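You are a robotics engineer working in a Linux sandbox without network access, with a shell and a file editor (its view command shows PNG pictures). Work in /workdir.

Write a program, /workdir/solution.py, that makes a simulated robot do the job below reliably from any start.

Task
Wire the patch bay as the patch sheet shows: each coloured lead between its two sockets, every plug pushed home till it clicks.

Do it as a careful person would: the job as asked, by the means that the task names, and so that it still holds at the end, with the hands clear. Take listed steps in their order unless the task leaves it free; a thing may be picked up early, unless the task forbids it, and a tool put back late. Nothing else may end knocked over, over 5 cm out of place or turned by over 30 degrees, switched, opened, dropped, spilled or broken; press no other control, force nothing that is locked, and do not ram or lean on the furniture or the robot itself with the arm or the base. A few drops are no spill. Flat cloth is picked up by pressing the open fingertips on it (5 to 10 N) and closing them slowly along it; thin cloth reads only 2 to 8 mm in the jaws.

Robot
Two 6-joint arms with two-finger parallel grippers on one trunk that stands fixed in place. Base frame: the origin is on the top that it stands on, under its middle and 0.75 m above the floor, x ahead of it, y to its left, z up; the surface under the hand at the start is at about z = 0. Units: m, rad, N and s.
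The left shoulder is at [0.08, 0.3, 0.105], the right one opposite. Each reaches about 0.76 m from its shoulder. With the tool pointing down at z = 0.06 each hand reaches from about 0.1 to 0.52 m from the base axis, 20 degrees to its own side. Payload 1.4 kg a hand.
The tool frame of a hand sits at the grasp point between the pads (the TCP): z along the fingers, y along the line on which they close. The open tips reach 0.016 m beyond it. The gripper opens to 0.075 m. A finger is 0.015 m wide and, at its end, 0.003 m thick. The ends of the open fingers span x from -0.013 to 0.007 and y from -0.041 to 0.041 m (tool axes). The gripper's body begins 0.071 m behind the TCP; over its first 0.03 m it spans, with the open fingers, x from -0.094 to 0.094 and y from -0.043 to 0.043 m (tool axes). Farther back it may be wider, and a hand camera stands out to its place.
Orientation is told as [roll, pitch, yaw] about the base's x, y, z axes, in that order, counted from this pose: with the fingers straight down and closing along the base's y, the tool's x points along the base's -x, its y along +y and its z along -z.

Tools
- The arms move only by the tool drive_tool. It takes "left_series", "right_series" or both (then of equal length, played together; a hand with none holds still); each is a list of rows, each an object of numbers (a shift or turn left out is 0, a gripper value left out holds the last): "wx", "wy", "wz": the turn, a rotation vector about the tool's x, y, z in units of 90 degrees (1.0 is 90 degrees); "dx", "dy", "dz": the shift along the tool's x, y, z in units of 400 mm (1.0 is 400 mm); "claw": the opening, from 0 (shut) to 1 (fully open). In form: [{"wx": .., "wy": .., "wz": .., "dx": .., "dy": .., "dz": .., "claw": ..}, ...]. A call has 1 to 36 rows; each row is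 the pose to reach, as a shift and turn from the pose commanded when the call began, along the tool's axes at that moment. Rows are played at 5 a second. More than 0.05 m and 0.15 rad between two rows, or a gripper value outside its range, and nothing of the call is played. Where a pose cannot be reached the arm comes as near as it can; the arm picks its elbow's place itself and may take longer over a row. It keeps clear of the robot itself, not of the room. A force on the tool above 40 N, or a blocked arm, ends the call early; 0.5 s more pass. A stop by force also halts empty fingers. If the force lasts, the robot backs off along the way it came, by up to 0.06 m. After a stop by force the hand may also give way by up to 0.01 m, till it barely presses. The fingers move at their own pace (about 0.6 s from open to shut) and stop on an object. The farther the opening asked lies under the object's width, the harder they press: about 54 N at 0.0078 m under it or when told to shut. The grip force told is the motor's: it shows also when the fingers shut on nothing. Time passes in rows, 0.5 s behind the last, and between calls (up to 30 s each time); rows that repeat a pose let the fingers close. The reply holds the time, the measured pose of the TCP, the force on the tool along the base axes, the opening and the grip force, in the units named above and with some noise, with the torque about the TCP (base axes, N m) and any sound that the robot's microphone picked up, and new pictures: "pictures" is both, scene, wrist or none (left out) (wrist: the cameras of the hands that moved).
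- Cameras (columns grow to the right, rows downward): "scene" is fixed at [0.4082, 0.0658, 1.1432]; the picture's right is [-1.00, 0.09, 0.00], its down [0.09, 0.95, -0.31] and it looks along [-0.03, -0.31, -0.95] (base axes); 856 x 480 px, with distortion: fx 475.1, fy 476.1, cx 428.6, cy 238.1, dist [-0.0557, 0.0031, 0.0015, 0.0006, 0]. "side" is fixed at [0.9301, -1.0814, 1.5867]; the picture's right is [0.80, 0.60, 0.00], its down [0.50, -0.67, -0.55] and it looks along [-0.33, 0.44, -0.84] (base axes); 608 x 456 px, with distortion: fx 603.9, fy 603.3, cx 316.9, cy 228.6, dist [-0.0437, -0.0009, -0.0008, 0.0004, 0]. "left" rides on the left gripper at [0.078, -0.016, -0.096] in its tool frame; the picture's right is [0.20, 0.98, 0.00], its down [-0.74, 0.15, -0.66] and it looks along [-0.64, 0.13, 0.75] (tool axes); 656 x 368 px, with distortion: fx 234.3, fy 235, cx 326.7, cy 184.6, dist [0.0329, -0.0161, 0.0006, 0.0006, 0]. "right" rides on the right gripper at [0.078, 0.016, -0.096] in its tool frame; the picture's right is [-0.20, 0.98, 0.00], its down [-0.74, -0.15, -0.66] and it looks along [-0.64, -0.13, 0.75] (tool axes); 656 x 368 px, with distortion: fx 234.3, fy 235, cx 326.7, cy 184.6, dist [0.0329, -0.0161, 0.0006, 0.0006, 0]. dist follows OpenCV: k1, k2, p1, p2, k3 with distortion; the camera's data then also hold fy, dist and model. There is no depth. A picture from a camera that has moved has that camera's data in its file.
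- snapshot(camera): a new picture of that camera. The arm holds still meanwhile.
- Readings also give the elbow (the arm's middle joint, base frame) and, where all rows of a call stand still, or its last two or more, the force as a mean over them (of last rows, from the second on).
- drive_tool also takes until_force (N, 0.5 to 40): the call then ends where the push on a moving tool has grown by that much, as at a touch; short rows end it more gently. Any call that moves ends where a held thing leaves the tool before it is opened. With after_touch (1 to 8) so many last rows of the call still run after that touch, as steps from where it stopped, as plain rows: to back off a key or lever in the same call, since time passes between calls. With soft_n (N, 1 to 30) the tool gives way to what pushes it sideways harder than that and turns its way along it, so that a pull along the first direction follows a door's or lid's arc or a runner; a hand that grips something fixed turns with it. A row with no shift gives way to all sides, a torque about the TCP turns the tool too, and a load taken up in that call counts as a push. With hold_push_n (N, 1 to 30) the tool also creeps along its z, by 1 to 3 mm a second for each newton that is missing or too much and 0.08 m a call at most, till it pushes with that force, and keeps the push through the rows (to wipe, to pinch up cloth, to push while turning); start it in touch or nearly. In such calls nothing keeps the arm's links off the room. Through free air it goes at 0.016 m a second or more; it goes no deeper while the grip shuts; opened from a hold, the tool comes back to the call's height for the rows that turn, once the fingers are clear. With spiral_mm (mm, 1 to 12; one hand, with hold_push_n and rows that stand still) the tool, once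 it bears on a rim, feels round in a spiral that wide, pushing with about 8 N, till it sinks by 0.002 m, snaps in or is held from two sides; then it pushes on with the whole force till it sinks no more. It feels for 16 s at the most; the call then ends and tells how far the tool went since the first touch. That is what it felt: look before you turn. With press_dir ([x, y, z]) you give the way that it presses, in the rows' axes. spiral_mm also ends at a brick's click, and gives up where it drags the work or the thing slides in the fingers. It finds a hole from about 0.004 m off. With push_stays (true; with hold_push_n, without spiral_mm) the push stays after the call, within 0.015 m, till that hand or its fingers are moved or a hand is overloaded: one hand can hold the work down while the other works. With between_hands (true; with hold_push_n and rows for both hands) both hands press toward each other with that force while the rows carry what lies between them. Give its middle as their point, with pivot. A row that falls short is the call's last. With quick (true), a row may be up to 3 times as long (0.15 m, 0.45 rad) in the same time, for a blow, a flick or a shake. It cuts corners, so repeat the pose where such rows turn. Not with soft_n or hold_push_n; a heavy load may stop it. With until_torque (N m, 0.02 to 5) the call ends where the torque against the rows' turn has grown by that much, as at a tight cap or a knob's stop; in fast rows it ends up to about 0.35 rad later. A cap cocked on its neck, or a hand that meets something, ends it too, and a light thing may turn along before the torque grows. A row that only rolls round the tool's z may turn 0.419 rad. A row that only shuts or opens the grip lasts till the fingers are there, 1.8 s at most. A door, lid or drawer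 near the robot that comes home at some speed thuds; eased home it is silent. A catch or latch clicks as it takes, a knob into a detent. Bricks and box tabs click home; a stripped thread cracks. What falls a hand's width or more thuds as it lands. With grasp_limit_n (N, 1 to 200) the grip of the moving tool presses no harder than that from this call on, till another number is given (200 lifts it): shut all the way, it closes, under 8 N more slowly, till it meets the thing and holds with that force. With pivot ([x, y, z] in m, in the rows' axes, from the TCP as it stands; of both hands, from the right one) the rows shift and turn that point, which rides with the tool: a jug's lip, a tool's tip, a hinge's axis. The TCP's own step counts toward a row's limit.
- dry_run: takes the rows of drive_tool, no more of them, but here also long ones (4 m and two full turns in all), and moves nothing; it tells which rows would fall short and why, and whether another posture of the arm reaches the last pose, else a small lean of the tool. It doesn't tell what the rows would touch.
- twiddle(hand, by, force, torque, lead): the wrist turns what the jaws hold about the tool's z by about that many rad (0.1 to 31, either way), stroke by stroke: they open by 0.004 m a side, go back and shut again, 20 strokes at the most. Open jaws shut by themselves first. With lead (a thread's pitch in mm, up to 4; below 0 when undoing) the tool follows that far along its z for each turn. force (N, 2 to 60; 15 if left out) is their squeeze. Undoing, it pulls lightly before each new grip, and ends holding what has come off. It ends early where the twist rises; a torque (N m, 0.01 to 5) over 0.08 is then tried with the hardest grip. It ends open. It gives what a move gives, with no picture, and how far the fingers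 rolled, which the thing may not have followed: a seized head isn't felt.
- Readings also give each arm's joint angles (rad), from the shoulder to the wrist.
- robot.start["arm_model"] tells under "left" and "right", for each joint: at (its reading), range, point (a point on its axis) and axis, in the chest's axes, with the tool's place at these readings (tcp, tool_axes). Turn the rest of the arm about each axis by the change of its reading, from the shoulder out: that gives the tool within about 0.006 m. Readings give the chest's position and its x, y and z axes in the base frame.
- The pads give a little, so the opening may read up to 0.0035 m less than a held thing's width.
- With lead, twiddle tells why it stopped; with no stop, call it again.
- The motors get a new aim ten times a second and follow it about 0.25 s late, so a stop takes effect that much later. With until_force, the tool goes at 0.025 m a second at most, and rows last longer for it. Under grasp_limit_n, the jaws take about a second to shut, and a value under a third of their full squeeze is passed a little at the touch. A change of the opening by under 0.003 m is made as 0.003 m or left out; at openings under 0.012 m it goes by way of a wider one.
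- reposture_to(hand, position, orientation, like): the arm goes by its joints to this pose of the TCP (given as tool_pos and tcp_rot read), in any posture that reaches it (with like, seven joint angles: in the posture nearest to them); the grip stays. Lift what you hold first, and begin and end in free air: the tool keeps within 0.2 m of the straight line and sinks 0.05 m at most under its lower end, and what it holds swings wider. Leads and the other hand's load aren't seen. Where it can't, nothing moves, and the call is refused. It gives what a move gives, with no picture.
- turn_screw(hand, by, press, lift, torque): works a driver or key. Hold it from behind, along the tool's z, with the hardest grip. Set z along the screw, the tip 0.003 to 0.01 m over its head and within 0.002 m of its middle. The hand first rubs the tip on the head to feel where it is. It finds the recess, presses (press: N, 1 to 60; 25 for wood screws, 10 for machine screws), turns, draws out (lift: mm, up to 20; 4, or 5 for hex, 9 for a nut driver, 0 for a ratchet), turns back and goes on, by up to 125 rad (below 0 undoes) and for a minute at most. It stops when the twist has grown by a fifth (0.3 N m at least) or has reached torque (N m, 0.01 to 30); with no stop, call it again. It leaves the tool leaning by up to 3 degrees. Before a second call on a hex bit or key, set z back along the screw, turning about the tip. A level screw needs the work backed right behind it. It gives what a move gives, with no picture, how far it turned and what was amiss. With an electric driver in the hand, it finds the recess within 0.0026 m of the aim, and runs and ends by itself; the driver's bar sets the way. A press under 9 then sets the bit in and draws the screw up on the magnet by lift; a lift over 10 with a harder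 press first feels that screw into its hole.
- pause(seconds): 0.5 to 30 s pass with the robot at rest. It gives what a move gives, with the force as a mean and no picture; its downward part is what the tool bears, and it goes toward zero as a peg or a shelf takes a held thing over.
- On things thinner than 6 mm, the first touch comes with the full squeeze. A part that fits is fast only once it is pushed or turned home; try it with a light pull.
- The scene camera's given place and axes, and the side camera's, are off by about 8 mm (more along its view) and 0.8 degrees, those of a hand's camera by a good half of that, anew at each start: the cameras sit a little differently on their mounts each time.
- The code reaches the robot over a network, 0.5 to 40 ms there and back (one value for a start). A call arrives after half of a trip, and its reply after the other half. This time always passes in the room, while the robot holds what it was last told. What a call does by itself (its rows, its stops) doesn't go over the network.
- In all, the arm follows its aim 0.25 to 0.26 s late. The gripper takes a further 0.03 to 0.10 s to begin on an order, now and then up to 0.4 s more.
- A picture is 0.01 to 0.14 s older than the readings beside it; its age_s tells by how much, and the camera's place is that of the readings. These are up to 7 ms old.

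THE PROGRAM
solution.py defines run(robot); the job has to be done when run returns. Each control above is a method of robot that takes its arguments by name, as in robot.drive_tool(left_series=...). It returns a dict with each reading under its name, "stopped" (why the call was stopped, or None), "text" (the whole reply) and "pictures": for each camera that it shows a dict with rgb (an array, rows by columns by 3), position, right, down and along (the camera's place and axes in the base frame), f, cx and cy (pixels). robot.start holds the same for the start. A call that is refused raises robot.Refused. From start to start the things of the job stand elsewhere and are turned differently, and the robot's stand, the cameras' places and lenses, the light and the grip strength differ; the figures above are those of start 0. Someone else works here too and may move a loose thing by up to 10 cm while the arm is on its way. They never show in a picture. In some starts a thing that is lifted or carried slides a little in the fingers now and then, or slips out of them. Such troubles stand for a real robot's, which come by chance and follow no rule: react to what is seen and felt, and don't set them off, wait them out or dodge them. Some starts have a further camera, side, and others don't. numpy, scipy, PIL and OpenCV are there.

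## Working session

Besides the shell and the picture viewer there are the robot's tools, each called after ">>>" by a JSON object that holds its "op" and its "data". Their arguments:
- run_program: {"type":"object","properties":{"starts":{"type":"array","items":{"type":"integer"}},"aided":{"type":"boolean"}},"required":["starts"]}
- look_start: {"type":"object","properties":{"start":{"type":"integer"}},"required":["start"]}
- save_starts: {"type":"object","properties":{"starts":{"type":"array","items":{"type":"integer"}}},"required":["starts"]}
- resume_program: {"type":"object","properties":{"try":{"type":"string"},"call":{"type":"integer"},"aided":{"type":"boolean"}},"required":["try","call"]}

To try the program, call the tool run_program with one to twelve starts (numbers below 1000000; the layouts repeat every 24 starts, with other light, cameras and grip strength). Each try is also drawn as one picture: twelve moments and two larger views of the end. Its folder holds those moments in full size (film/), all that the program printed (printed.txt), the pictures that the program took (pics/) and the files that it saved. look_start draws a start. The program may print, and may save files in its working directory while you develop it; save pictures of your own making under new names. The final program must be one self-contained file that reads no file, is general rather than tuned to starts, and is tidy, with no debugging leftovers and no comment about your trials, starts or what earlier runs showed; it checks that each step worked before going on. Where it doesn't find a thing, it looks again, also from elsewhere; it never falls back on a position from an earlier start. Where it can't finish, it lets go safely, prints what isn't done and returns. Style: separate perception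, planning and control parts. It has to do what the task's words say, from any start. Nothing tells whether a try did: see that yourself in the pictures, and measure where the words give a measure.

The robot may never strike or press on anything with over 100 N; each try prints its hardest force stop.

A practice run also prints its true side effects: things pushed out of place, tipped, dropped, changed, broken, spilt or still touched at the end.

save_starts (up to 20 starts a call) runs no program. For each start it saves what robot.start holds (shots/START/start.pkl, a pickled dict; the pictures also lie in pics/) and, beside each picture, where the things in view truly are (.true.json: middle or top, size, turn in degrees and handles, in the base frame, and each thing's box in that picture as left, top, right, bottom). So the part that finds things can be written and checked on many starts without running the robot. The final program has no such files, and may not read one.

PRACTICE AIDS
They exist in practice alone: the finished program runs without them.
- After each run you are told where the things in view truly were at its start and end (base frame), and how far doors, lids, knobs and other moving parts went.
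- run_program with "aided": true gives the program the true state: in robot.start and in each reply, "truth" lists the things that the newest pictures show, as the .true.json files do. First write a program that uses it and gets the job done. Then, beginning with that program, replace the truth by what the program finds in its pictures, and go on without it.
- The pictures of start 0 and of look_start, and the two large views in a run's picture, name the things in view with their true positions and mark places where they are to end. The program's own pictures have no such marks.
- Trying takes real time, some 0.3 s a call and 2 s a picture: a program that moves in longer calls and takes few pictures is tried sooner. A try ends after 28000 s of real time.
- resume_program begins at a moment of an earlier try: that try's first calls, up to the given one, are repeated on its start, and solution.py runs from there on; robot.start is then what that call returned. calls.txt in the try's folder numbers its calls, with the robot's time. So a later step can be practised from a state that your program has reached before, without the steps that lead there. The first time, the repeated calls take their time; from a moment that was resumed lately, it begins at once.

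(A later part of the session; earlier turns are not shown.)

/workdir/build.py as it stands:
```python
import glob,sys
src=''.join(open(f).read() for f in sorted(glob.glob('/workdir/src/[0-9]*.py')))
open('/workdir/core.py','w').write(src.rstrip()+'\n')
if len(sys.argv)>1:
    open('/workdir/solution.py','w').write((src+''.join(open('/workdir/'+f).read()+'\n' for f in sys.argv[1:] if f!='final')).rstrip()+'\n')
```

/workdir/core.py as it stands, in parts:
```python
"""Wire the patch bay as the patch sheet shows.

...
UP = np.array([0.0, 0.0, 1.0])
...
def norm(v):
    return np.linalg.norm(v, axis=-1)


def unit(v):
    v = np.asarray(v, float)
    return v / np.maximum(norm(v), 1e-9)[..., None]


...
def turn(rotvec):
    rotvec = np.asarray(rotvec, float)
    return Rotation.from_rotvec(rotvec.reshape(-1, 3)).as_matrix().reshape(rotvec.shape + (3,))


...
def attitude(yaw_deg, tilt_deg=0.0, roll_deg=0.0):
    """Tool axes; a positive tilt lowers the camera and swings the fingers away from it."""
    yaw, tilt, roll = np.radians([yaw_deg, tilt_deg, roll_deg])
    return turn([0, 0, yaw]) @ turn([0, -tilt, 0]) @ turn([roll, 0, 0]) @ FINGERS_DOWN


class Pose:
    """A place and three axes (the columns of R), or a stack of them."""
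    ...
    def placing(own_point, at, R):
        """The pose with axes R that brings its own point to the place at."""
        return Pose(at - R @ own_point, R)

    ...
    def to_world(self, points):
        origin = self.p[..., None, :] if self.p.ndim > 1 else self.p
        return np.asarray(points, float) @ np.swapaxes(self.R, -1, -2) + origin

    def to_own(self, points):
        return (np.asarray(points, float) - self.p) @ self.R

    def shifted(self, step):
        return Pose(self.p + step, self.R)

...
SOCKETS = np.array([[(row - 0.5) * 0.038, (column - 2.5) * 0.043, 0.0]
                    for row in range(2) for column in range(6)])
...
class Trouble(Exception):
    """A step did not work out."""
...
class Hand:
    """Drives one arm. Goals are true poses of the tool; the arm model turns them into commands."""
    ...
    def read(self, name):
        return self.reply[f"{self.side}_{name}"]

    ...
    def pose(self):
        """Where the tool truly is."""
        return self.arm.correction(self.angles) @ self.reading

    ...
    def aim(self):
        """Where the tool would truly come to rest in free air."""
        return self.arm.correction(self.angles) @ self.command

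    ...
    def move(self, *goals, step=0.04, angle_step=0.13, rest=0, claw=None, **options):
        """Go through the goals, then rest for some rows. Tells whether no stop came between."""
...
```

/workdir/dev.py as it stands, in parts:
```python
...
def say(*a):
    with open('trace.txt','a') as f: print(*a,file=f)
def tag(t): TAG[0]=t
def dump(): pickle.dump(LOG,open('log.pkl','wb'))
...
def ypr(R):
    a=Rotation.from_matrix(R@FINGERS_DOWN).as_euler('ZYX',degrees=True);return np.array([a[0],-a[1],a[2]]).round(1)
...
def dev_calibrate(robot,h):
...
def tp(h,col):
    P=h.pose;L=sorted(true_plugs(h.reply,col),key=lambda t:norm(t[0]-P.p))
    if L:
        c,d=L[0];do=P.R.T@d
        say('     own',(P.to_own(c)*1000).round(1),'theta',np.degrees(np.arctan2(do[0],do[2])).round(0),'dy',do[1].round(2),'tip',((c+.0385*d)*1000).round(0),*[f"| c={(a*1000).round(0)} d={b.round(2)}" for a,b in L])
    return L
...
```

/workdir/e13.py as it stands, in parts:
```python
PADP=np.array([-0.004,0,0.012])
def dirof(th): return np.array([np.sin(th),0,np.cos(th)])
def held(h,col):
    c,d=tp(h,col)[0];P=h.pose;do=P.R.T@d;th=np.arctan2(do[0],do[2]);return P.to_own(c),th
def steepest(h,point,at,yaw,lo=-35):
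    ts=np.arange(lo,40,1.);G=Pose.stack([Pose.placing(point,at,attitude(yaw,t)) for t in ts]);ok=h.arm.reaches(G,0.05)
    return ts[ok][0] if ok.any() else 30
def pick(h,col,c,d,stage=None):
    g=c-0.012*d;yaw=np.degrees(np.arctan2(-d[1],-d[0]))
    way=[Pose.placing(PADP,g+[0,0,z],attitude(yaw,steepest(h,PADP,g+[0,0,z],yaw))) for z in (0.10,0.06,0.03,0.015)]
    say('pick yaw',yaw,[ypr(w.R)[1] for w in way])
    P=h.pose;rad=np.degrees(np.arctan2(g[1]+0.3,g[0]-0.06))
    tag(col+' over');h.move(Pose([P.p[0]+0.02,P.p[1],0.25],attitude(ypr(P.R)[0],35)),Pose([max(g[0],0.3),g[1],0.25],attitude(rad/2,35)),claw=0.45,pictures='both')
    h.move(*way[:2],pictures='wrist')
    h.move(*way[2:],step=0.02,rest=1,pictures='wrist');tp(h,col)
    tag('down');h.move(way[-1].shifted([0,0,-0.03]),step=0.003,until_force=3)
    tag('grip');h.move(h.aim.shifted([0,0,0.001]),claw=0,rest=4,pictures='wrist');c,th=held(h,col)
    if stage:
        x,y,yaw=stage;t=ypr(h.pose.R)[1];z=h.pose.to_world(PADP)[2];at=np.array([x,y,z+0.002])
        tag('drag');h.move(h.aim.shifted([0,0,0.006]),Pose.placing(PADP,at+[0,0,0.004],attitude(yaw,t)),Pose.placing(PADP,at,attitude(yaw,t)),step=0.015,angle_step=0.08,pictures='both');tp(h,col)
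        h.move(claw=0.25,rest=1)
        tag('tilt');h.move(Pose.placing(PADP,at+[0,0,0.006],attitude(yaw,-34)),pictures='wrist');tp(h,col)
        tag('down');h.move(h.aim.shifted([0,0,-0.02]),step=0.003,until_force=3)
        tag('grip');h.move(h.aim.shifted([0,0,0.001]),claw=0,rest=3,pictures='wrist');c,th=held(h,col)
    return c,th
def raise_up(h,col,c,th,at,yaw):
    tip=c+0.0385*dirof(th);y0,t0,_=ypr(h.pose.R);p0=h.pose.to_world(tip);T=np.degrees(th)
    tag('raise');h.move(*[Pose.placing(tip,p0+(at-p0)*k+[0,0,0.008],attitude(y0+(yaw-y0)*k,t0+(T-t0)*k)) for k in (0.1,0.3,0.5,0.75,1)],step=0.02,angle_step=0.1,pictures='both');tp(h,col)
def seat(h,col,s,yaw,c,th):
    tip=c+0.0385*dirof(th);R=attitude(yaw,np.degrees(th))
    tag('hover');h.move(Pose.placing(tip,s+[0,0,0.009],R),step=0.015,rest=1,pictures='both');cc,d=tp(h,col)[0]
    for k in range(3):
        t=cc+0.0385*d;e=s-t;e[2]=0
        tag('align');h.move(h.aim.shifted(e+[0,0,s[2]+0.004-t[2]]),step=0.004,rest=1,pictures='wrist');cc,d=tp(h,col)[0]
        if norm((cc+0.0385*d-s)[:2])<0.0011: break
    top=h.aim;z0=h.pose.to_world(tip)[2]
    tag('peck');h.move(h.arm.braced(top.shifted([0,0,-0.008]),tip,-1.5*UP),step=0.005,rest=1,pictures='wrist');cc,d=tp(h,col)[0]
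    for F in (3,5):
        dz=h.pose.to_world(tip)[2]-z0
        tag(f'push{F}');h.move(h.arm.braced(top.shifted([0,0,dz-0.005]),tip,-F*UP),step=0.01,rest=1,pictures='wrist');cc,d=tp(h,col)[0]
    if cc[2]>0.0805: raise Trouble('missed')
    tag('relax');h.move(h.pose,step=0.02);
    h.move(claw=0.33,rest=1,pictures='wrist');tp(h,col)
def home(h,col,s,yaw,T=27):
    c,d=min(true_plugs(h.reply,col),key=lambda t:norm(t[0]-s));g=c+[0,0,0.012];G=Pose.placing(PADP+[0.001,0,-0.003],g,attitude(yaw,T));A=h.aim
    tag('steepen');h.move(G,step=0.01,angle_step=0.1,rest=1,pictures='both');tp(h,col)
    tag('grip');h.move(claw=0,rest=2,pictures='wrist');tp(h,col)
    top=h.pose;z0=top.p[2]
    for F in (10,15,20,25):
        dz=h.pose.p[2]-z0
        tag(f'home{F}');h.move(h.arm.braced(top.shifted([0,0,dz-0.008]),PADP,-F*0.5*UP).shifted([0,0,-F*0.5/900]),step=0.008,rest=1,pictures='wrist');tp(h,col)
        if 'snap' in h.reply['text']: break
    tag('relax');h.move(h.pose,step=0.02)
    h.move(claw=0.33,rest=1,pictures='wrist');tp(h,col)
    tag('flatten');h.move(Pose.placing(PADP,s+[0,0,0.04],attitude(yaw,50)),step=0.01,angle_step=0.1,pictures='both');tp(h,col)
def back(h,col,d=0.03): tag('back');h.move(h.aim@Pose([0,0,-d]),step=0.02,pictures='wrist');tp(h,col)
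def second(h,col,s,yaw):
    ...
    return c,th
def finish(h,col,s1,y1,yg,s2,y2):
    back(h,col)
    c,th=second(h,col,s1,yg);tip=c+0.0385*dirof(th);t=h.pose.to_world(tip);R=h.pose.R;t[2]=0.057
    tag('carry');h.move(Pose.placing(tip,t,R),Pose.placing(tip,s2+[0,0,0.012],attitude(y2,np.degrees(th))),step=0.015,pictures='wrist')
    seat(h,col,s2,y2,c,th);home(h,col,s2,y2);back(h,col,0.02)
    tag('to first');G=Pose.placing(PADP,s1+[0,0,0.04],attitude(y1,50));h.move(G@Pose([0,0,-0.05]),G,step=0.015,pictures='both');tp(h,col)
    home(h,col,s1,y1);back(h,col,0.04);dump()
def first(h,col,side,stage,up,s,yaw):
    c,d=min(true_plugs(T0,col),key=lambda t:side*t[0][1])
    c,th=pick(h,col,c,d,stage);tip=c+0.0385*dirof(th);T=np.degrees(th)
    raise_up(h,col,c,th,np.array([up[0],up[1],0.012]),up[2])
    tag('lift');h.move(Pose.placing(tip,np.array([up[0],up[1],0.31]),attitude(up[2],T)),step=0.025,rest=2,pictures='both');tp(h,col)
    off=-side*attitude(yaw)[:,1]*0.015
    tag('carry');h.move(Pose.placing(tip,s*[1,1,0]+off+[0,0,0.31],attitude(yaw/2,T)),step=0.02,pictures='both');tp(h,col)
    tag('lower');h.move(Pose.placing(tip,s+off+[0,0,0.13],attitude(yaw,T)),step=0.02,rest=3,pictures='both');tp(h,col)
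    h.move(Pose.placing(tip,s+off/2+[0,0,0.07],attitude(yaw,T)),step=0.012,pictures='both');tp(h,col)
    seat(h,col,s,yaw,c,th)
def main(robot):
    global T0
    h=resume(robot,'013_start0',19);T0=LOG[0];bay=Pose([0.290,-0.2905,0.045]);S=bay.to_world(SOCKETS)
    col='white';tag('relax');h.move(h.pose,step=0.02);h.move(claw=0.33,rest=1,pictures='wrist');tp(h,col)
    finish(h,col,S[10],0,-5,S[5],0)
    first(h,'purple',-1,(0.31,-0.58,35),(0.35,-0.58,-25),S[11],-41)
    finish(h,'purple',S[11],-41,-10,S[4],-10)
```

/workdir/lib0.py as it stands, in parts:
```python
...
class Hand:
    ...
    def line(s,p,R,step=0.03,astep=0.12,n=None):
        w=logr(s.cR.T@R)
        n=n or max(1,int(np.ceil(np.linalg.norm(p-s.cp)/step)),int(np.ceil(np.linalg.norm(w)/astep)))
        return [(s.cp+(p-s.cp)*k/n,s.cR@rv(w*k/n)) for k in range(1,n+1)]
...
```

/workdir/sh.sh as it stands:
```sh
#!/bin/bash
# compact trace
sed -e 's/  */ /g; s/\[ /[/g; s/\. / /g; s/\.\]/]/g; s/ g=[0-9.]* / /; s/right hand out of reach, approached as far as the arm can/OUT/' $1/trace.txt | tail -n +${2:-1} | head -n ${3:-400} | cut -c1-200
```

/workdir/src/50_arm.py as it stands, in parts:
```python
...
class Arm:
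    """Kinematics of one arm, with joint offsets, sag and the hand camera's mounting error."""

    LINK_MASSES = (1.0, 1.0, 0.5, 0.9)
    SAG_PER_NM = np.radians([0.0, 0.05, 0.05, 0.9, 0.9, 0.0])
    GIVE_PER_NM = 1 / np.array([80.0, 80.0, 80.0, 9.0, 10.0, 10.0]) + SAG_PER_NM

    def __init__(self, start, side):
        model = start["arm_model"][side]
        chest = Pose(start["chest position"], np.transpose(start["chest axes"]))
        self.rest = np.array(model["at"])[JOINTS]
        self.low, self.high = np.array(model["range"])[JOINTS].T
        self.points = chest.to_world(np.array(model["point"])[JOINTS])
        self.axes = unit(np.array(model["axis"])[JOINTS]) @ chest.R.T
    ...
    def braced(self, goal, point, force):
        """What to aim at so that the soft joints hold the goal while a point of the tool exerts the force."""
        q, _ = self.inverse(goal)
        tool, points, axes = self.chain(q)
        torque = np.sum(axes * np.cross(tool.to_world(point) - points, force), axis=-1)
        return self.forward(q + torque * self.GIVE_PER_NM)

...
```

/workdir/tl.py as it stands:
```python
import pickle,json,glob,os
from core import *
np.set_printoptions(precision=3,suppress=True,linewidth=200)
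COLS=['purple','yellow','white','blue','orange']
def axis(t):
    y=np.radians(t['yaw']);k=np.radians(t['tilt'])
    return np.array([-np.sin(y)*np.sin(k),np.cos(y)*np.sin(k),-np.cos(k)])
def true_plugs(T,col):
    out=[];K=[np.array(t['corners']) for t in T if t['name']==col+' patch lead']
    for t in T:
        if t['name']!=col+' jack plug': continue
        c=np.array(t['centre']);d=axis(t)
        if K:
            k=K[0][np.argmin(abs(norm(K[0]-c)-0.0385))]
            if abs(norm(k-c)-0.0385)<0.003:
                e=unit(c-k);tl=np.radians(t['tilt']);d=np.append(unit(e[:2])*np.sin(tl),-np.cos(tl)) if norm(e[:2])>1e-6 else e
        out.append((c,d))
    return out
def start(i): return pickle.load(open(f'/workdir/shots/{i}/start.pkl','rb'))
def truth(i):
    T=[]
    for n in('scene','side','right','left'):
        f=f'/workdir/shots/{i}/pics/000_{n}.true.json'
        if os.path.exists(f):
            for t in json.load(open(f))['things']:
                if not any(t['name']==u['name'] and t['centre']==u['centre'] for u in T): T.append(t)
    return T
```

```bash
cd /workdir; ./sh.sh runs/017_start0 | awk '/^[0-9]/{printf "\n%s",$0;next}{printf " %s",$0}' | sed 's/t=[0-9.]* //'
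```

```text
 resumed 37.5 37.5
20 [relax] p=[299.5 -227.6 83.7] [-0.1 56.8 0.4] e=[1.6 -0.3 2.6] [0.3 -0.5 0 ] F=[-2.4, 1.5, 3.4] w=0.0127 
21 [yaw] p=[302 -219.2 84.4] [-35.7 56.8 1.2] e=[0.4 1.3 0.7] [0.7 -0.2 0.3] F=[-0.1, -0.3, 1.3] w=0.0127   [0.309, -0.226, 0.073] 1 own [4.3 -1.7 14.3] T [0.06, 0.0, -0.01]
22 [plain8] p=[300.9 -218.8 76.8] [-35.5 55.7 0.8] e=[21.6 1.9 21.4] [0.1 -7.5 -1.6] F=[2.5, -0.3, 5.6] w=0.0127   [0.309, -0.226, 0.066] 1 own [2.8 -1.4 15 ] T [-0.1, -0.13, 0.02]
23 [plain12] p=[300.2 -220.4 73.6] [-35.3 55.7 0.8] e=[34 1.9 37.4] [-0.1 -11.8 -2 ] F=[0.7, -0.3, 11.3] w=0.0127   [0.309, -0.226, 0.064] 1 own [2.1 0.3 14 ] T [-0.12, -0.08, 0.01]
24 [plain16] p=[299.4 -219.5 66.1] [-34.7 55.5 0.2] e=[46.7 4.7 43.5] [-0.5 -15.7 -2.1] F=[2.9, 0.8, 11.8] w=0.0127   [0.309, -0.226, 0.056] 1 own [1.7 0.1 15.3] T [-0.31, -0.28, 0.01]
25 [plain20] p=[297.1 -220.7 59.1] [-33.8 55.1 -0.8] e=[59.1 6.2 53 ] [-1.1 -19.3 -2.2] F=[4.3, 0.0, 20.0] w=0.0127 heard: snap  [0.309, -0.226, 0.054] 1 own [-3.2 2.4 13.4] T [-0.25, -0.13, 0.04]
26 [relax] p=[301.9 -218.7 65.2] [-36 56.3 1.7] e=[5 2.1 6.2] [0.5 -1.8 -0.1] F=[1.2, 1.3, 3.4] w=0.0127   [0.309, -0.226, 0.054] 1 own [3.8 -2.2 14.5] T [-0.06, 0.0, 0.0]
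27 [relax] p=[302 -219.2 65.1] [-36.1 56.4 1.6] e=[5.1 1.6 6.1] [0.4 -1.8 -0.4] F=[-0.1, 1.0, 2.3] w=0.0127 
28 [pull8] p=[303 -218.6 67.1] [-37.1 56.7 2.5] e=[-18.5 0.3 -29.6] [0.4 7.8 1.9] F=[1.1, -1.3, -10.3] w=0.0127   [0.309, -0.226, 0.054] 1 own [5.9 -2.9 14.8] T [0.04, 0.03, -0.01]
29 [pull12] p=[303.6 -219.1 71.7] [-35.8 57.2 1.5] e=[-26.1 0.6 -42.2] [-0.4 11.9 3.5] F=[-1.7, 2.8, -7.8] w=0.0127   [0.309, -0.226, 0.058] 0 own [7 -2.8 14.5] T [0.16, 0.32, 0.0]
30 [pull16] p=[303.5 -219.4 90.8] [-35.2 58.4 1.6] e=[-32.6 2 -43.8] [-1.3 14.9 5.4] F=[-9.4, 1.9, -3.5] w=0.0127 heard: pop  [0.309, -0.225, 0.078] 1 own [6.9 -1.7 13.2] T [0.19, 0.48, -0.02]
31 [relax] p=[302 -219.5 89.9] [-33.9 57.9 0.3] e=[-1.5 -0.1 -0.9] [-0.3 0.8 0.3] F=[-0.9, -1.8, -1.5] w=0.0127   [0.309, -0.225, 0.078] 1 own [5.4 -0.7 13.8] T [-0.06, -0.02, -0.02]
32 [reset] p=[302.9 -219.3 85.1] [-34.3 57.1 -0.5] e=[1.2 1.2 1.4] [-0.3 0.1 0.3] F=[-1.6, -0.2, 1.7] w=0.0127   [0.309, -0.225, 0.073] 0 own [5.6 -1.1 13.5] T [0.06, 0.04, -0.04]
33 [yaw] p=[300.9 -217.7 84.5] [-35.2 59.4 0.6] e=[1.1 1.6 1.4] [0.6 0.3 0.3] F=[-0.8, 0.0, 1.0] w=0.0127   [0.308, -0.225, 0.073] 2 own [4.8 -2.1 14.5] T [-0.01, 0.13, -0.03]
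34 [tilt+38] p=[299.4 -216.9 81.3] [-34.7 58.8 0.2] e=[20.1 1.4 26.2] [-0.5 -7.8 -1.2] F=[-0.1, -2.2, 8.2] w=0.0127   [0.308, -0.225, 0.072] 2 own [1.9 -1.8 14.8] T [-0.02, -0.02, 0.01]
35 [tilt+312] p=[298.8 -217.2 76.6] [-34.7 58.8 0.1] e=[31.7 2.1 36.7] [-0.9 -12.1 -1.7] F=[1.9, 0.7, 11.4] w=0.0127   [0.308, -0.225, 0.067] 3 own [2 -1.2 15.2] T [-0.14, 0.0, -0.01]
36 [tilt+316] p=[297.9 -217.5 74 ] [-33.3 58.6 -1.3] e=[44.1 3.4 49.5] [-1.8 -15.8 -1.6] F=[2.3, 0.9, 18.5] w=0.0127   [0.308, -0.225, 0.066] 3 own [0.3 -0.4 14.9] T [-0.1, 0.12, 0.01]
37 [tilt+320] p=[296.5 -219.1 70.9] [-32 58.3 -2.7] e=[56.5 3.5 58.7] [-2.8 -19.5 -1.7] F=[2.5, 0.2, 23.0] w=0.0127   [0.308, -0.225, 0.066] 3 own [-2.6 1.8 13.4] T [-0.08, 0.08, 0.01]
38 [tilt+324] p=[296.2 -220.5 70.2] [-31.2 58.2 -3.6] e=[70.8 4.2 69.7] [-3.6 -23.4 -1.5] F=[0.6, 1.2, 27.1] w=0.0127   [0.308, -0.225, 0.066] 3 own [-3 3.1 12.6] T [-0.08, -0.03, -0.02]
39 [relax] p=[300.8 -217.5 77.4] [-34.4 59.4 0.2] e=[4.7 3.2 7.2] [1 -2.1 0.1] F=[0.0, 2.0, 3.2] w=0.0127   [0.308, -0.225, 0.066] 2 own [4.6 -2.2 14.6] T [0.13, 0.28, -0.01]
40 [relax] p=[300.9 -218 77.3] [-34.6 59.3 0.2] e=[4.8 2.7 7.1] [1.1 -2 -0.2] F=[1.9, 0.3, 3.3] w=0.0127 
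41 [pull8] p=[302 -217.3 78.2] [-35.8 59.6 1.3] e=[-16.7 1.6 -31.1] [0.8 7.8 1.8] F=[2.1, -1.4, -10.6] w=0.0127   [0.308, -0.225, 0.066] 2 own [5.8 -3 14.2] T [0.14, 0.31, -0.01]
42 [pull12] p=[317.7 -223.2 114.4] [-46.7 67.3 11.1] e=[-7.9 -2.6 -11.3] [-0.7 3.2 0.8] F=[-0.6, -1.2, -0.7] w=0.0127   [0.325, -0.229, 0.105] 11 own [5.1 -1.1 12.1] T [0.03, 0.08, 0.03]
43 [relax] p=[316.9 -223.9 114.7] [-45.5 67 9.9] e=[-0.9 -0.7 0.3] [-0.1 0.5 0.2] F=[-0.4, -0.7, -0.5] w=0.0127   [0.324, -0.23, 0.105] 11 own [5.3 -1.4 12.4] T [0.0, -0.01, -0.01]
44 [reset] p=[305.4 -219.6 94.3] [-37.6 59.9 2.7] e=[3.9 1 10.7] [-0.6 -3.2 -0.3] F=[-1.7, -0.1, 4.2] w=0.0127   [0.313, -0.225, 0.084] 3 own [4.2 -0.3 13.2] T [0.01, -0.02, -0.05]
45 [yaw] p=[308.3 -221.3 94.7] [-36.9 56.6 2.1] e=[4.9 0.6 10.5] [-0.6 -2.8 -0.2] F=[-3.9, -0.1, 4.2] w=0.0127   [0.315, -0.227, 0.084] 2 own [4.1 -1 13.3] T [-0.04, 0.01, 0.02]
46 [tilt-38] p=[307.2 -221.1 94 ] [-36.4 56.3 1.8] e=[22.1 1.6 29.2] [-0.1 -8.4 -1.3] F=[-0.2, 0.9, 9.6] w=0.0127   [0.315, -0.227, 0.084] 2 own [2.9 -0.5 13.7] T [-0.09, -0.09, -0.05]
47 [tilt-312] p=[306.5 -220.9 92.5] [-35.8 56 1 ] e=[34.4 3.2 40.5] [-0.4 -12.3 -1.9] F=[-1.0, 0.2, 15.3] w=0.0127   [0.315, -0.227, 0.084] 1 own [1.2 -0.2 13.4] T [-0.04, -0.06, -0.01]
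48 [tilt-316] p=[305.3 -222 90.3] [-35.2 55.9 0.4] e=[47 4 50.8] [-0.8 -16.4 -2.2] F=[-0.1, 0.6, 19.6] w=0.0127   [0.315, -0.227, 0.084] 2 own [-0.8 1.4 12.6] T [-0.07, -0.08, 0.02]
49 [tilt-320] p=[303.2 -222.6 88.4] [-34.9 55.7 -0.1] e=[59.6 5.6 60.7] [-1.1 -20.6 -2.4] F=[-0.9, -0.8, 25.7] w=0.0127   [0.314, -0.227, 0.084] 2 own [-2.8 2.6 11.8] T [-0.06, -0.12, -0.03]
50 [tilt-324] p=[302.9 -223.3 87.9] [-34.6 55.6 -0.4] e=[74.6 7.5 70.8] [-1.4 -24.8 -2.4] F=[-2.9, -0.5, 31.2] w=0.0127   [0.315, -0.227, 0.084] 2 own [-3.6 3.9 12.1] T [-0.1, -0.15, -0.02]
51 [relax] p=[307.4 -222.6 95 ] [-37.9 56.9 3 ] e=[4.6 0.9 7.2] [0.8 -2.2 -0.5] F=[-0.2, -0.4, 3.1] w=0.0127   [0.314, -0.228, 0.084] 2 own [4.5 -0.9 13.2] T [-0.01, -0.01, -0.01]
52 [relax] p=[307.3 -222.2 95 ] [-37.9 56.9 3 ] e=[4.5 1.3 7.2] [0.8 -2.2 -0.5] F=[-0.4, -0.8, 2.2] w=0.0127 
53 [pull8] p=[323.1 -223.9 124.7] [-49 62.5 13.3] e=[-2.8 -0.8 -3.3] [-0.1 0.9 0.1] F=[0.4, -1.7, -0.5] w=0.0127   [0.33, -0.23, 0.114] 8 own [5.3 -1.8 13 ] T [0.02, 0.05, -0.02]
54 [relax] p=[321.9 -224.7 123.5] [-48.7 62.4 12.6] e=[-1.2 -0.8 -1.2] [-0.2 0.3 -0.3] F=[0.1, 2.1, 0.7] w=0.0127   [0.329, -0.23, 0.113] 8 own [5.3 -0.9 12.7] T [-0.06, -0.01, -0.01]
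55 [reset] p=[305.5 -221.2 94.5] [-37.4 58.7 2.4] e=[4 -0.6 10.9] [0 -2.1 -0.4] F=[-0.5, -0.3, 3.5] w=0.0127   [0.313, -0.228, 0.084] 2 own [3.8 -1.4 14 ] T [-0.05, 0.04, 0.03]
56 [yaw] p=[303.8 -220 93.6] [-36.4 61.8 1.5] e=[4.1 -0.6 10.6] [-0.4 -1.9 -0.1] F=[-0.3, -0.1, 2.7] w=0.0129   [0.311, -0.227, 0.084] 4 own [3.8 -1.7 13.3] T [-0.02, 0.02, 0.04]
57 [soft+38] p=[302.4 -219.3 92.5] [-36.7 61.5 1.8] e=[19.6 0.8 29.5] [-0.5 -8.5 -1.4] F=[-0.6, -0.7, 10.3] w=0.0129   [0.311, -0.227, 0.083] 5 own [2.9 -1.5 14.6] T [-0.01, -0.08, 0.03]
58 [soft+312] p=[301.9 -219.9 91.6] [-36.6 61.5 1.7] e=[31.1 0.9 42.4] [-0.9 -12.8 -1.9] F=[-0.8, 1.0, 15.1] w=0.0129   [0.311, -0.227, 0.083] 5 own [2.1 -0.7 14.2] T [-0.11, -0.13, -0.01]
59 [soft+316] p=[301 -220.7 89 ] [-35.1 61.3 -0.1] e=[43 1.1 52.2] [-2 -16.5 -2.2] F=[-0.4, -0.5, 16.4] w=0.0129   [0.311, -0.227, 0.083] 5 own [-0.4 0.7 13.2] T [-0.2, -0.32, -0.04]
60 [soft+320] p=[299.5 -221.5 86.9] [-33.8 61.1 -1.1] e=[55.3 1.9 63.2] [-2.8 -20.6 -2 ] F=[-1.3, -1.5, 24.3] w=0.0129   [0.311, -0.227, 0.083] 5 own [-2.7 2.1 12.9] T [-0.1, -0.23, 0.0]
61 [soft+324] p=[299 -222.1 86.5] [-33.1 61 -1.9] e=[69.2 3.1 74.2] [-3.6 -24.6 -1.9] F=[-0.6, 0.4, 28.8] w=0.0129   [0.311, -0.227, 0.083] 5 own [-3.1 2.9 12.7] T [-0.19, -0.28, -0.01]
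62 [relax] p=[302.9 -222 93.7] [-35.1 62.6 0.3] e=[4 0.2 7.2] [-0.1 -1.9 -0 ] F=[-0.4, -1.5, -0.2] w=0.0129   [0.31, -0.228, 0.083] 5 own [5.3 -0.9 13.1] T [-0.01, -0.08, -0.05]
63 [relax] p=[303 -221.7 93.6] [-35.3 62.6 0.2] e=[4 0.5 7.1] [-0.1 -1.9 -0.3] F=[-0.8, -0.6, 2.5] w=0.0127 
64 [pull8] p=[317.5 -224.3 122.1] [-46.7 69 10.4] e=[-1.4 -0.1 -4.7] [-0.1 0.9 0 ] F=[-0.3, -1.5, -0.2] w=0.0127   [0.325, -0.231, 0.113] 12 own [4.9 -1.5 12.6] T [-0.01, 0.02, 0.02]
65 [relax] p=[317.2 -223.8 121.2] [-46.4 68.8 10.2] e=[-0.3 0.4 -0.9] [0 0.1 0.1] F=[0.1, 0.3, 0.2] w=0.0127   [0.325, -0.231, 0.113] 12 own [3.9 -1.6 12.7] T [-0.01, -0.04, 0.0]
66 [reset] p=[306.7 -220.5 93.9] [-37 59.6 1.9] e=[5.1 0.1 10.3] [-0.7 -2.7 -0.4] F=[-1.4, 0.9, 5.3] w=0.0127   [0.313, -0.226, 0.084] 2 own [4.3 -1 12.2] T [-0.05, 0.03, -0.05]
67 [yaw] p=[308.3 -222.2 94.6] [-36.6 56.6 1.7] e=[4.9 -0.3 10.4] [-0.7 -2.7 -0.2] F=[-1.4, 0.0, 4.5] w=0.0129   [0.315, -0.227, 0.084] 1 own [4.3 -0.3 12.8] T [-0.07, 0.03, -0.04]
68 [soft-38] p=[307.3 -221 93.4] [-36.7 56.4 1.8] e=[22.2 2.5 28.7] [0 -8.6 -1.5] F=[-0.2, -0.2, 10.9] w=0.0129   [0.315, -0.228, 0.084] 2 own [2.1 -1.4 13.8] T [-0.02, -0.01, -0.02]
69 [soft-312] p=[307.1 -222 92.6] [-35.9 56.1 1 ] e=[35 2.9 41.1] [-0.4 -12.5 -2 ] F=[-1.7, 0.7, 15.5] w=0.0129   [0.315, -0.228, 0.084] 2 own [1.7 -0.4 13 ] T [-0.02, -0.05, 0.0]
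70 [soft-316] p=[305.6 -222.8 90.1] [-35.4 56 0.4] e=[47.3 3.9 50.4] [-0.7 -16.6 -2.4] F=[-1.7, -0.4, 18.0] w=0.0129   [0.315, -0.228, 0.084] 2 own [-0.9 1.1 12.3] T [-0.14, -0.11, 0.03]
71 [soft-320] p=[303.8 -223.5 88 ] [-34.6 55.8 -0.4] e=[60.1 5.4 60.5] [-1.2 -20.6 -2.4] F=[-0.3, -1.4, 24.1] w=0.0129   [0.315, -0.228, 0.084] 2 own [-3.3 2.8 11.9] T [-0.05, -0.19, -0.01]
72 [soft-324] p=[303.4 -223.5 87.3] [-34 55.7 -0.8] e=[75.1 7.9 70.6] [-1.5 -24.8 -2.2] F=[0.1, -0.2, 29.4] w=0.0129   [0.315, -0.228, 0.084] 2 own [-4.1 3 11.8] T [-0.15, -0.25, 0.02]
73 [relax] p=[307.9 -222 94.7] [-37.5 57.4 2.8] e=[4.6 1.6 7.5] [0.6 -2.5 -0.5] F=[-0.6, -2.3, 2.7] w=0.0129   [0.315, -0.229, 0.084] 2 own [3.7 -1.9 14 ] T [0.04, -0.02, 0.03]
74 [relax] p=[307.9 -222.4 94.6] [-37.5 57.4 2.8] e=[4.6 1.3 7.4] [0.6 -2.5 -0.5] F=[-0.4, -0.6, 3.2] w=0.0127 
75 [pull8] p=[322.9 -222.7 121.9] [-48.1 63 12.4] e=[-3.5 0.6 -5.9] [-0.3 1.2 0.1] F=[0.5, -1.8, -0.4] w=0.0127   [0.33, -0.229, 0.112] 8 own [4.5 -1.7 12.9] T [0.04, 0.02, 0.02]
76 [relax] p=[321.8 -221 120.1] [-47.8 62.8 12.3] e=[-1.1 1.6 -1.8] [0.1 0.2 0.2] F=[0.1, -0.8, 0.3] w=0.0127   [0.329, -0.228, 0.11] 8 own [4.4 -2.3 13.3] T [0.01, 0.0, 0.04]
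77 [reset] p=[307.1 -221.4 94 ] [-37.8 59.1 2.8] e=[5.6 -0.8 10.4] [-0 -2.6 -0.5] F=[0.0, 0.3, 4.7] w=0.0127   [0.314, -0.228, 0.084] 2 own [3.7 -1.6 13.2] T [0.0, 0.07, 0.03]
```

```bash
cd /workdir && cat > t7.py <<'E'
from tl import *
import matplotlib
E
cat > t7.py <<'E'
from tl import *
W=np.zeros((4*330,6*260,3),np.uint8)
BGR=dict(purple=(200,60,160),yellow=(0,220,240),white=(255,255,255),blue=(255,120,30),orange=(0,120,255))
for i in range(24):
    T=truth(i);im=np.full((330,260,3),40,np.uint8)
    px=lambda p:(int((p[0]+0.12)*330),int((0.25-p[1])*320))
    cv2.rectangle(im,px((0.24,-0.157)),px((0.34,-0.424)),(160,160,160),-1);cv2.circle(im,px((0.06,-0.3)),15,(120,120,120),-1)
    for t in T:
        if t['name']=='patch sheet':
            a=np.radians(t['yaw']);u=np.array([np.cos(a),np.sin(a)]);v=np.array([-u[1],u[0]]);c=np.array(t['centre'][:2]);s=t['size']
            K=[c+u*s[0]/2*k+v*s[1]/2*l for k,l in((1,1),(1,-1),(-1,-1),(-1,1))]
            cv2.polylines(im,[np.array([px(k) for k in K])],True,(200,255,200));print(i,c,t['yaw'],s,'near corner',K[1])
        elif 'lead' in t['name'] and t['name'].split()[0] in BGR and 'corners' in t:
            cv2.polylines(im,[np.array([px(k) for k in t['corners']])],True,tuple(int(x*.5) for x in BGR[t['name'].split()[0]]))
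        elif 'jack' not in t['name']: print('   ',t['name'],t['centre'])
    for col in COLS:
        for c,d in true_plugs(T,col): cv2.line(im,px(c-0.038*d),px(c+0.008*d),BGR[col],4);cv2.line(im,px(c),px(c+0.038*d),BGR[col],1)
    cv2.putText(im,str(i),(5,20),0,0.6,(0,255,0),2)
    W[i//6*330:i//6*330+328,i%6*260:i%6*260+258]=im[:328,:258]
cv2.imwrite('v/a.png',W)
E
python3 t7.py | awk '!s[$0]++' | head -50
```

```text
0 [ 0.11 -0.58] 89.0 [0.34, 0.153, 0.213] near corner [ 0.189 -0.411]
    burnt valve [0.2, 0.48, 0.044]
4 [ 0.096 -0.593] 95.0 [0.34, 0.153, 0.213] near corner [ 0.157 -0.417]
6 [ 0.047 -0.565] 89.0 [0.34, 0.153, 0.213] near corner [ 0.126 -0.396]
8 [ 0.102 -0.546] 89.0 [0.34, 0.153, 0.213] near corner [ 0.181 -0.377]
9 [ 0.075 -0.59 ] 75.0 [0.34, 0.153, 0.213] near corner [ 0.193 -0.446]
    thumb nut [0.248, 0.604, 0.134]
13 [ 0.08  -0.577] 99.0 [0.34, 0.153, 0.213] near corner [ 0.129 -0.397]
14 [ 0.027 -0.557] 118.0 [0.34, 0.153, 0.213] near corner [ 0.015 -0.371]
17 [ 0.094 -0.56 ] 86.0 [0.34, 0.153, 0.213] near corner [ 0.182 -0.396]
    valve holder [0.2, 0.48, 0.012]
```

View /workdir/v/a.png

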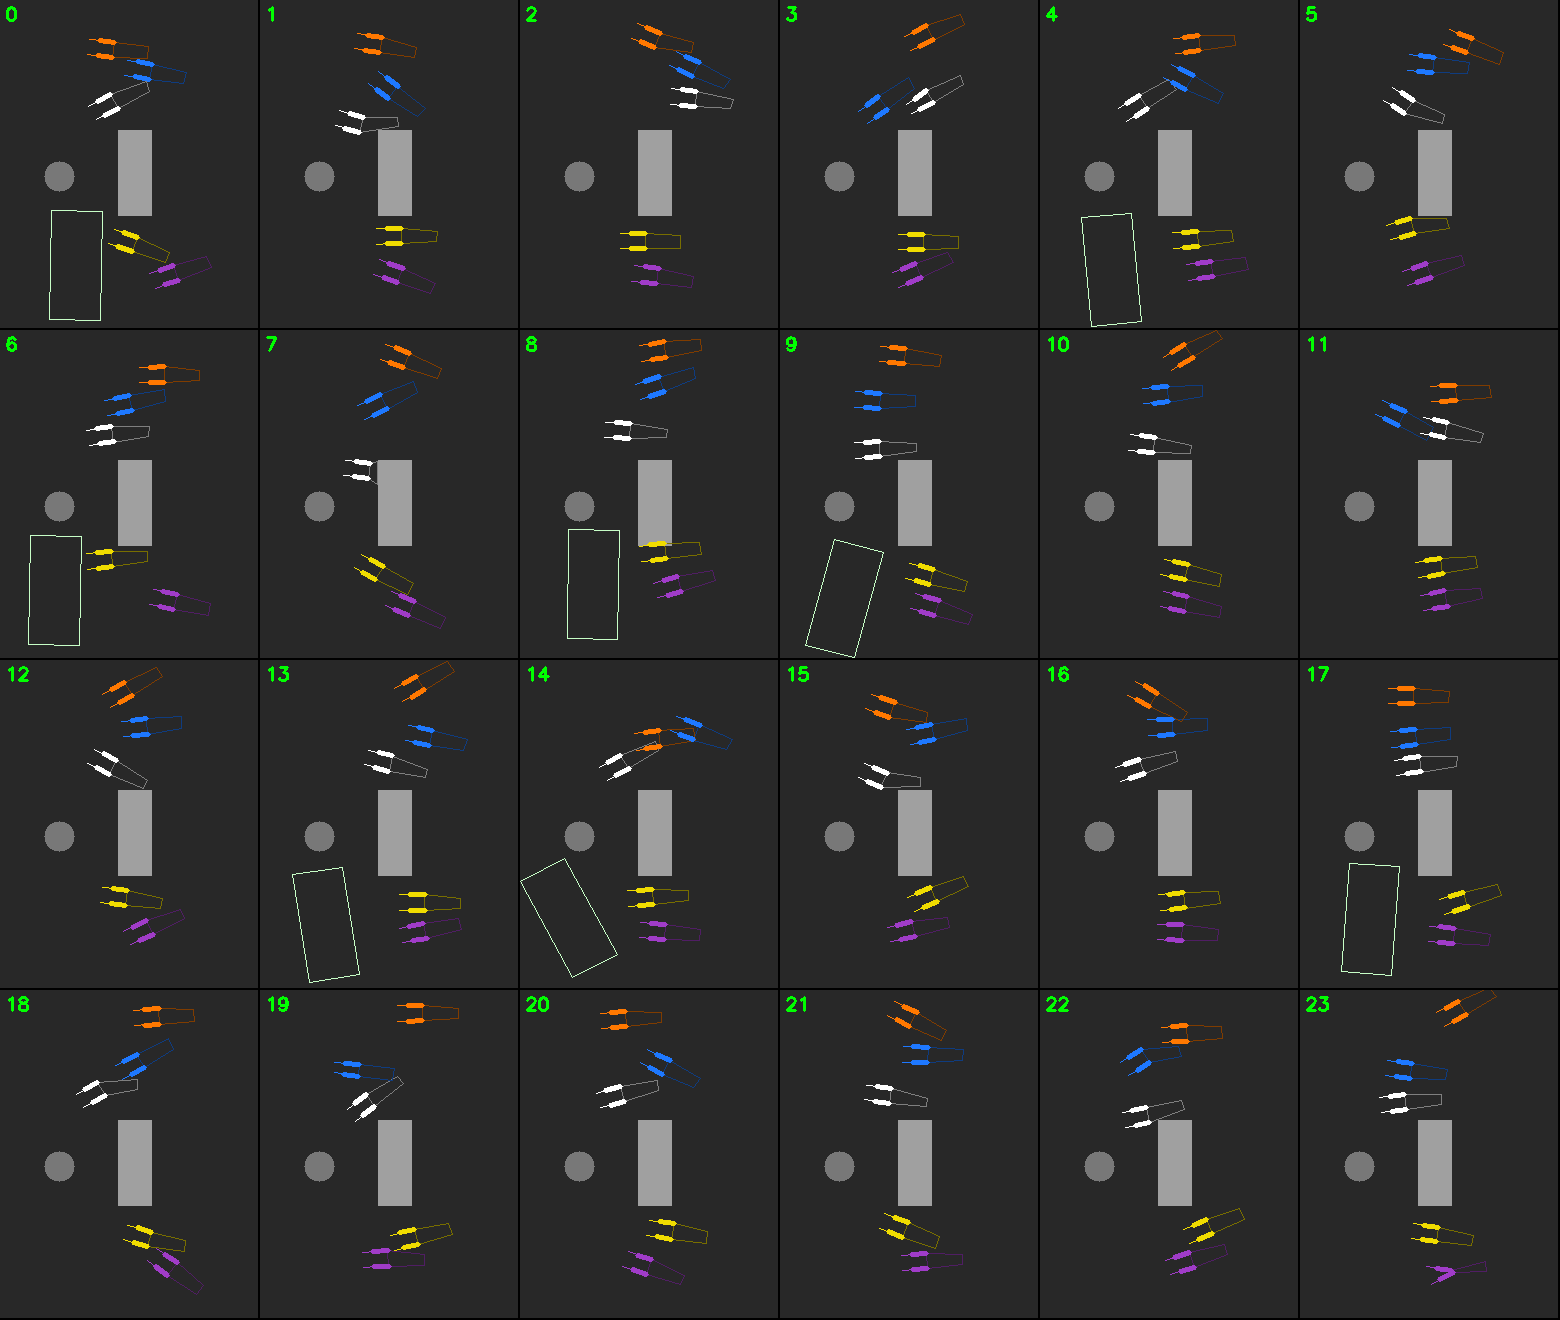

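```bash
cd /workdir && python3 - <<'E'
s=open('src/50_arm.py').read()
s=s.replace("1 / np.array([80.0, 80.0, 80.0, 9.0, 10.0, 10.0]) + SAG_PER_NM","1 / np.array([80.0, 80.0, 80.0, 9.3, 9.5, 10.0])")
open('src/50_arm.py','w').write(s)
s=open('e13.py').read()
a=s.index('def pick(');b=s.index('def raise_up(')
s=s[:a]+'''def land(h,col,G):
    tag('down');h.move(G.shifted([0,0,0.010]),G.shifted([0,0,-0.003]),step=0.008,rest=1)
    tag('grip');h.move(claw=0,rest=2,pictures='wrist');c,th=held(h,col)
    if abs(h.width-0.0128)>0.002: raise Trouble('grip')
    return c,th
def touching(at,yaw,t):
    R=attitude(yaw,t);low=min((R@np.array([x,0,0.016]))[2] for x in(-0.008,0.004));P=Pose.placing(PADP,at,R);P.p[2]=-low;return P
def pick(h,col,c,d,stage=None):
    g=c-0.012*d;yaw=np.degrees(np.arctan2(-d[1],-d[0]))
    way=[Pose.placing(PADP,g+[0,0,z],attitude(yaw,steepest(h,PADP,g+[0,0,z],yaw))) for z in (0.10,0.06,0.03,0.015)]
    say('pick yaw',yaw,[float(ypr(w.R)[1]) for w in way])
    P=h.pose;rad=np.degrees(np.arctan2(g[1]+0.3,g[0]-0.06))
    tag(col+' over');h.move(Pose([P.p[0],P.p[1],0.25],attitude(ypr(P.R)[0],35)),Pose([max(g[0],0.3),g[1],0.25],attitude(rad/2,35)),claw=0.45,pictures='both')
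    h.move(*way[:2],pictures='wrist')
    h.move(*way[2:],step=0.02,rest=1,pictures='wrist');tp(h,col)
    t=ypr(way[-1].R)[1];c,th=land(h,col,touching(g,yaw,t))
    if stage:
        x,y,yaw=stage;at=np.array([x,y,0.007]);G=touching(at,yaw,t)
        tag('drag');h.move(h.pose.shifted([0,0,0.006]),G.shifted([0,0,0.005]),G,step=0.015,angle_step=0.08,pictures='both');tp(h,col)
        h.move(claw=0.27,rest=1)
        G=touching(at,yaw,-34)
        tag('tilt');h.move(h.aim.shifted([0,0,0.004]),G.shifted([0,0,0.004]),G.shifted([0,0,-0.003]),step=0.008,rest=1,pictures='wrist');tp(h,col)
        tag('grip');h.move(claw=0,rest=2,pictures='wrist');c,th=held(h,col)
        if abs(h.width-0.0128)>0.002: raise Trouble('grip')
    return c,th
'''+s[b:]
a=s.index('def home(');b=s.index('def back(')
s=s[:a]+'''def home(h,col,s,yaw,T=30):
    c,d=min(true_plugs(h.reply,col),key=lambda t:norm(t[0]-s));y0=ypr(h.pose.R)[0]
    for attempt in range(3):
        g=h.pose.to_world(PADP);G=Pose.placing(PADP,g,attitude(yaw,T))
        tag('steepen');h.move(G,step=0.01,angle_step=0.1,rest=1,pictures='both');tp(h,col)
        tag('grip');h.move(claw=0,rest=2,pictures='wrist');tp(h,col)
        top=h.pose;z0=top.p[2];snap=False
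        for F,w in ((12,0),(16,0),(18,2.5),(21,4)):
            dz=h.pose.p[2]-z0;G=top.shifted([0,0,dz-0.004]);mid=G.to_own(s+[0,0,-0.008])
            way=[G]+([Pose.placing(mid,G.to_world(mid),turn(np.radians(w)*np.array([np.cos(a),np.sin(a),0]))@G.R) for a in np.radians(yaw+np.array([-90,-30,30,90,150,210,270]))]+[G] if w else [])
            tag(f'home{F}');h.move(*[h.arm.braced(g,PADP,-F*UP) for g in way],step=0.015,rest=1,pictures='wrist');tp(h,col)
            if 'snap' in h.reply['text']: snap=True;break
        tag('relax');h.move(h.pose,step=0.02)
        h.move(claw=0.33,rest=1,pictures='wrist');tp(h,col)
        if snap: break
    tag('flatten');h.move(Pose.placing(PADP,s+[0,0,0.03],attitude(y0,48)),step=0.01,angle_step=0.1,pictures='both');tp(h,col)
'''+s[b:]
s=s.replace("tag('back');h.move(h.aim@Pose([0,0,-d]),step=0.02","tag('back');h.move(h.aim.shifted(-d*unit(h.aim.R[:,2]*[1,1,0])+[0,0,0.006]),step=0.02")
a=s.index('def finish(');b=s.index('def first(')
s=s[:a]+'''def finish(h,col,s1,y1,yg,s2,y2,yp):
    home(h,col,s1,y1);back(h,col,0.025)
    c,th=second(h,col,s1,yg);tip=c+0.0385*dirof(th);t=h.pose.to_world(tip);R=h.pose.R;t[2]=0.057
    tag('carry');h.move(Pose.placing(tip,t,R),Pose.placing(tip,s2+[0,0,0.012],attitude(y2,np.degrees(th))),step=0.015,pictures='wrist')
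    seat(h,col,s2,y2,c,th);home(h,col,s2,yp);back(h,col,0.02);dump()
'''+s[b:]
s=s[:s.index('def main(')]+'''def main(robot):
    global T0
    h=Hand(robot,'right');dev_calibrate(robot,h);T0=robot.start;bay=Pose([0.290,-0.2905,0.045]);S=bay.to_world(SOCKETS)
    l=Hand(robot,'left');l.move(Pose([0.33,0.40,0.15],attitude(0,0)))
    first(h,'purple',-1,(0.31,-0.59,35),(0.36,-0.58,-25),S[11],0)
    finish(h,'purple',S[11],0,-10,S[4],-10,-10)
    first(h,'white',1,None,(0.29,-0.08,20),S[10],41)
    finish(h,'white',S[10],41,0,S[5],-5,-5)
    first(h,'orange',-1,(0.19,0.10,-15),(0.24,0.12,40),S[9],15)
    finish(h,'orange',S[9],25,40,S[3],45,45)
    first(h,'yellow',1,None,(0.36,-0.52,-15),S[7],0)
    finish(h,'yellow',S[7],-25,-25,S[0],0,0)
    first(h,'blue',1,(0.27,0.0,-20),(0.29,0.0,25),S[6],45)
    finish(h,'blue',S[6],45,45,S[2],40,40)
'''
s=s.replace("for F in (3,5):","for F in (2,4):")
open('e15.py','w').write(s)
E
python3 build.py dev.py e15.py
```

```text
(no output)
```

>>> {"op": "run_program", "data": {"starts": [0], "aided": true}}

```text
start 0: the program crashed; ended at 116 s after 65 calls; force stops 0; side effects: pb purple lead a is still touched; picture: runs/018_start0/film.png
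truly, at the start (base frame, m): purple patch lead middle [0.471, -0.582, 0.0]; purple jack plug middle [0.386, -0.638, 0.007], turned 109.0 degrees; purple jack plug middle [0.37, -0.593, 0.007], turned 109.0 degrees; yellow patch lead middle [0.346, -0.536, 0.004]; yellow jack plug middle [0.245, -0.524, 0.007], turned 69.0 degrees; yellow jack plug middle [0.262, -0.479, 0.007], turned 70.0 degrees; white patch lead middle [0.282, -0.039, 0.004]; white jack plug middle [0.205, -0.106, 0.007], turned 118.0 degrees; white jack plug middle [0.183, -0.064, 0.007], turned 118.0 degrees; blue patch lead middle [0.397, 0.014, 0.004]; blue jack plug middle [0.295, 0.008, 0.007], turned 80.0 degrees; blue jack plug middle [0.304, 0.055, 0.007], turned 79.0 degrees; orange patch lead middle [0.285, 0.09, 0.004]; orange jack plug middle [0.183, 0.075, 0.007], turned 83.0 degrees; orange jack plug middle [0.189, 0.122, 0.007], turned 83.0 degrees; patch sheet middle [0.11, -0.58, 0.107], turned 89.0 degrees
truly, at the end (base frame, m): purple patch lead middle [0.335, -0.207, 0.158]; purple jack plug middle [0.289, -0.231, 0.084], turned 110.0 degrees; purple jack plug middle [0.309, -0.183, 0.056], turned 92.0 degrees; yellow patch lead middle [0.337, -0.534, 0.004]; yellow jack plug middle [0.235, -0.518, 0.007], turned 67.0 degrees; yellow jack plug middle [0.256, -0.474, 0.007], turned 68.0 degrees; white patch lead middle [0.282, -0.039, 0.004]; white jack plug middle [0.205, -0.106, 0.007], turned 118.0 degrees; white jack plug middle [0.183, -0.064, 0.007], turned 118.0 degrees; blue patch lead middle [0.397, 0.014, 0.004]; blue jack plug middle [0.295, 0.008, 0.007], turned 80.0 degrees; blue jack plug middle [0.304, 0.055, 0.007], turned 79.0 degrees; orange patch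 lead middle [0.285, 0.09, 0.004]; orange jack plug middle [0.183, 0.075, 0.007], turned 83.0 degrees; orange jack plug middle [0.189, 0.122, 0.007], turned 83.0 degrees; burnt valve middle [0.2, 0.48, 0.044], turned 90.0 degrees
Traceback (most recent call last):
  File "solution.py", line 511, in run
    try: main(robot)
         ~~~~^^^^^^^
  File "solution.py", line 636, in main
    finish(h,'purple',S[11],0,-10,S[4],-10,-10)
    ~~~~~~^^^^^^^^^^^^^^^^^^^^^^^^^^^^^^^^^^^^^
  File "solution.py", line 620, in finish
    seat(h,col,s2,y2,c,th);home(h,col,s2,yp);back(h,col,0.02);dump()
    ~~~~^^^^^^^^^^^^^^^^^^
  File "solution.py", line 587, in seat
    if cc[2]>0.0805: raise Trouble('missed')
                     ^^^^^^^^^^^^^^^^^^^^^^^
<run_path>.Trouble: missed
```

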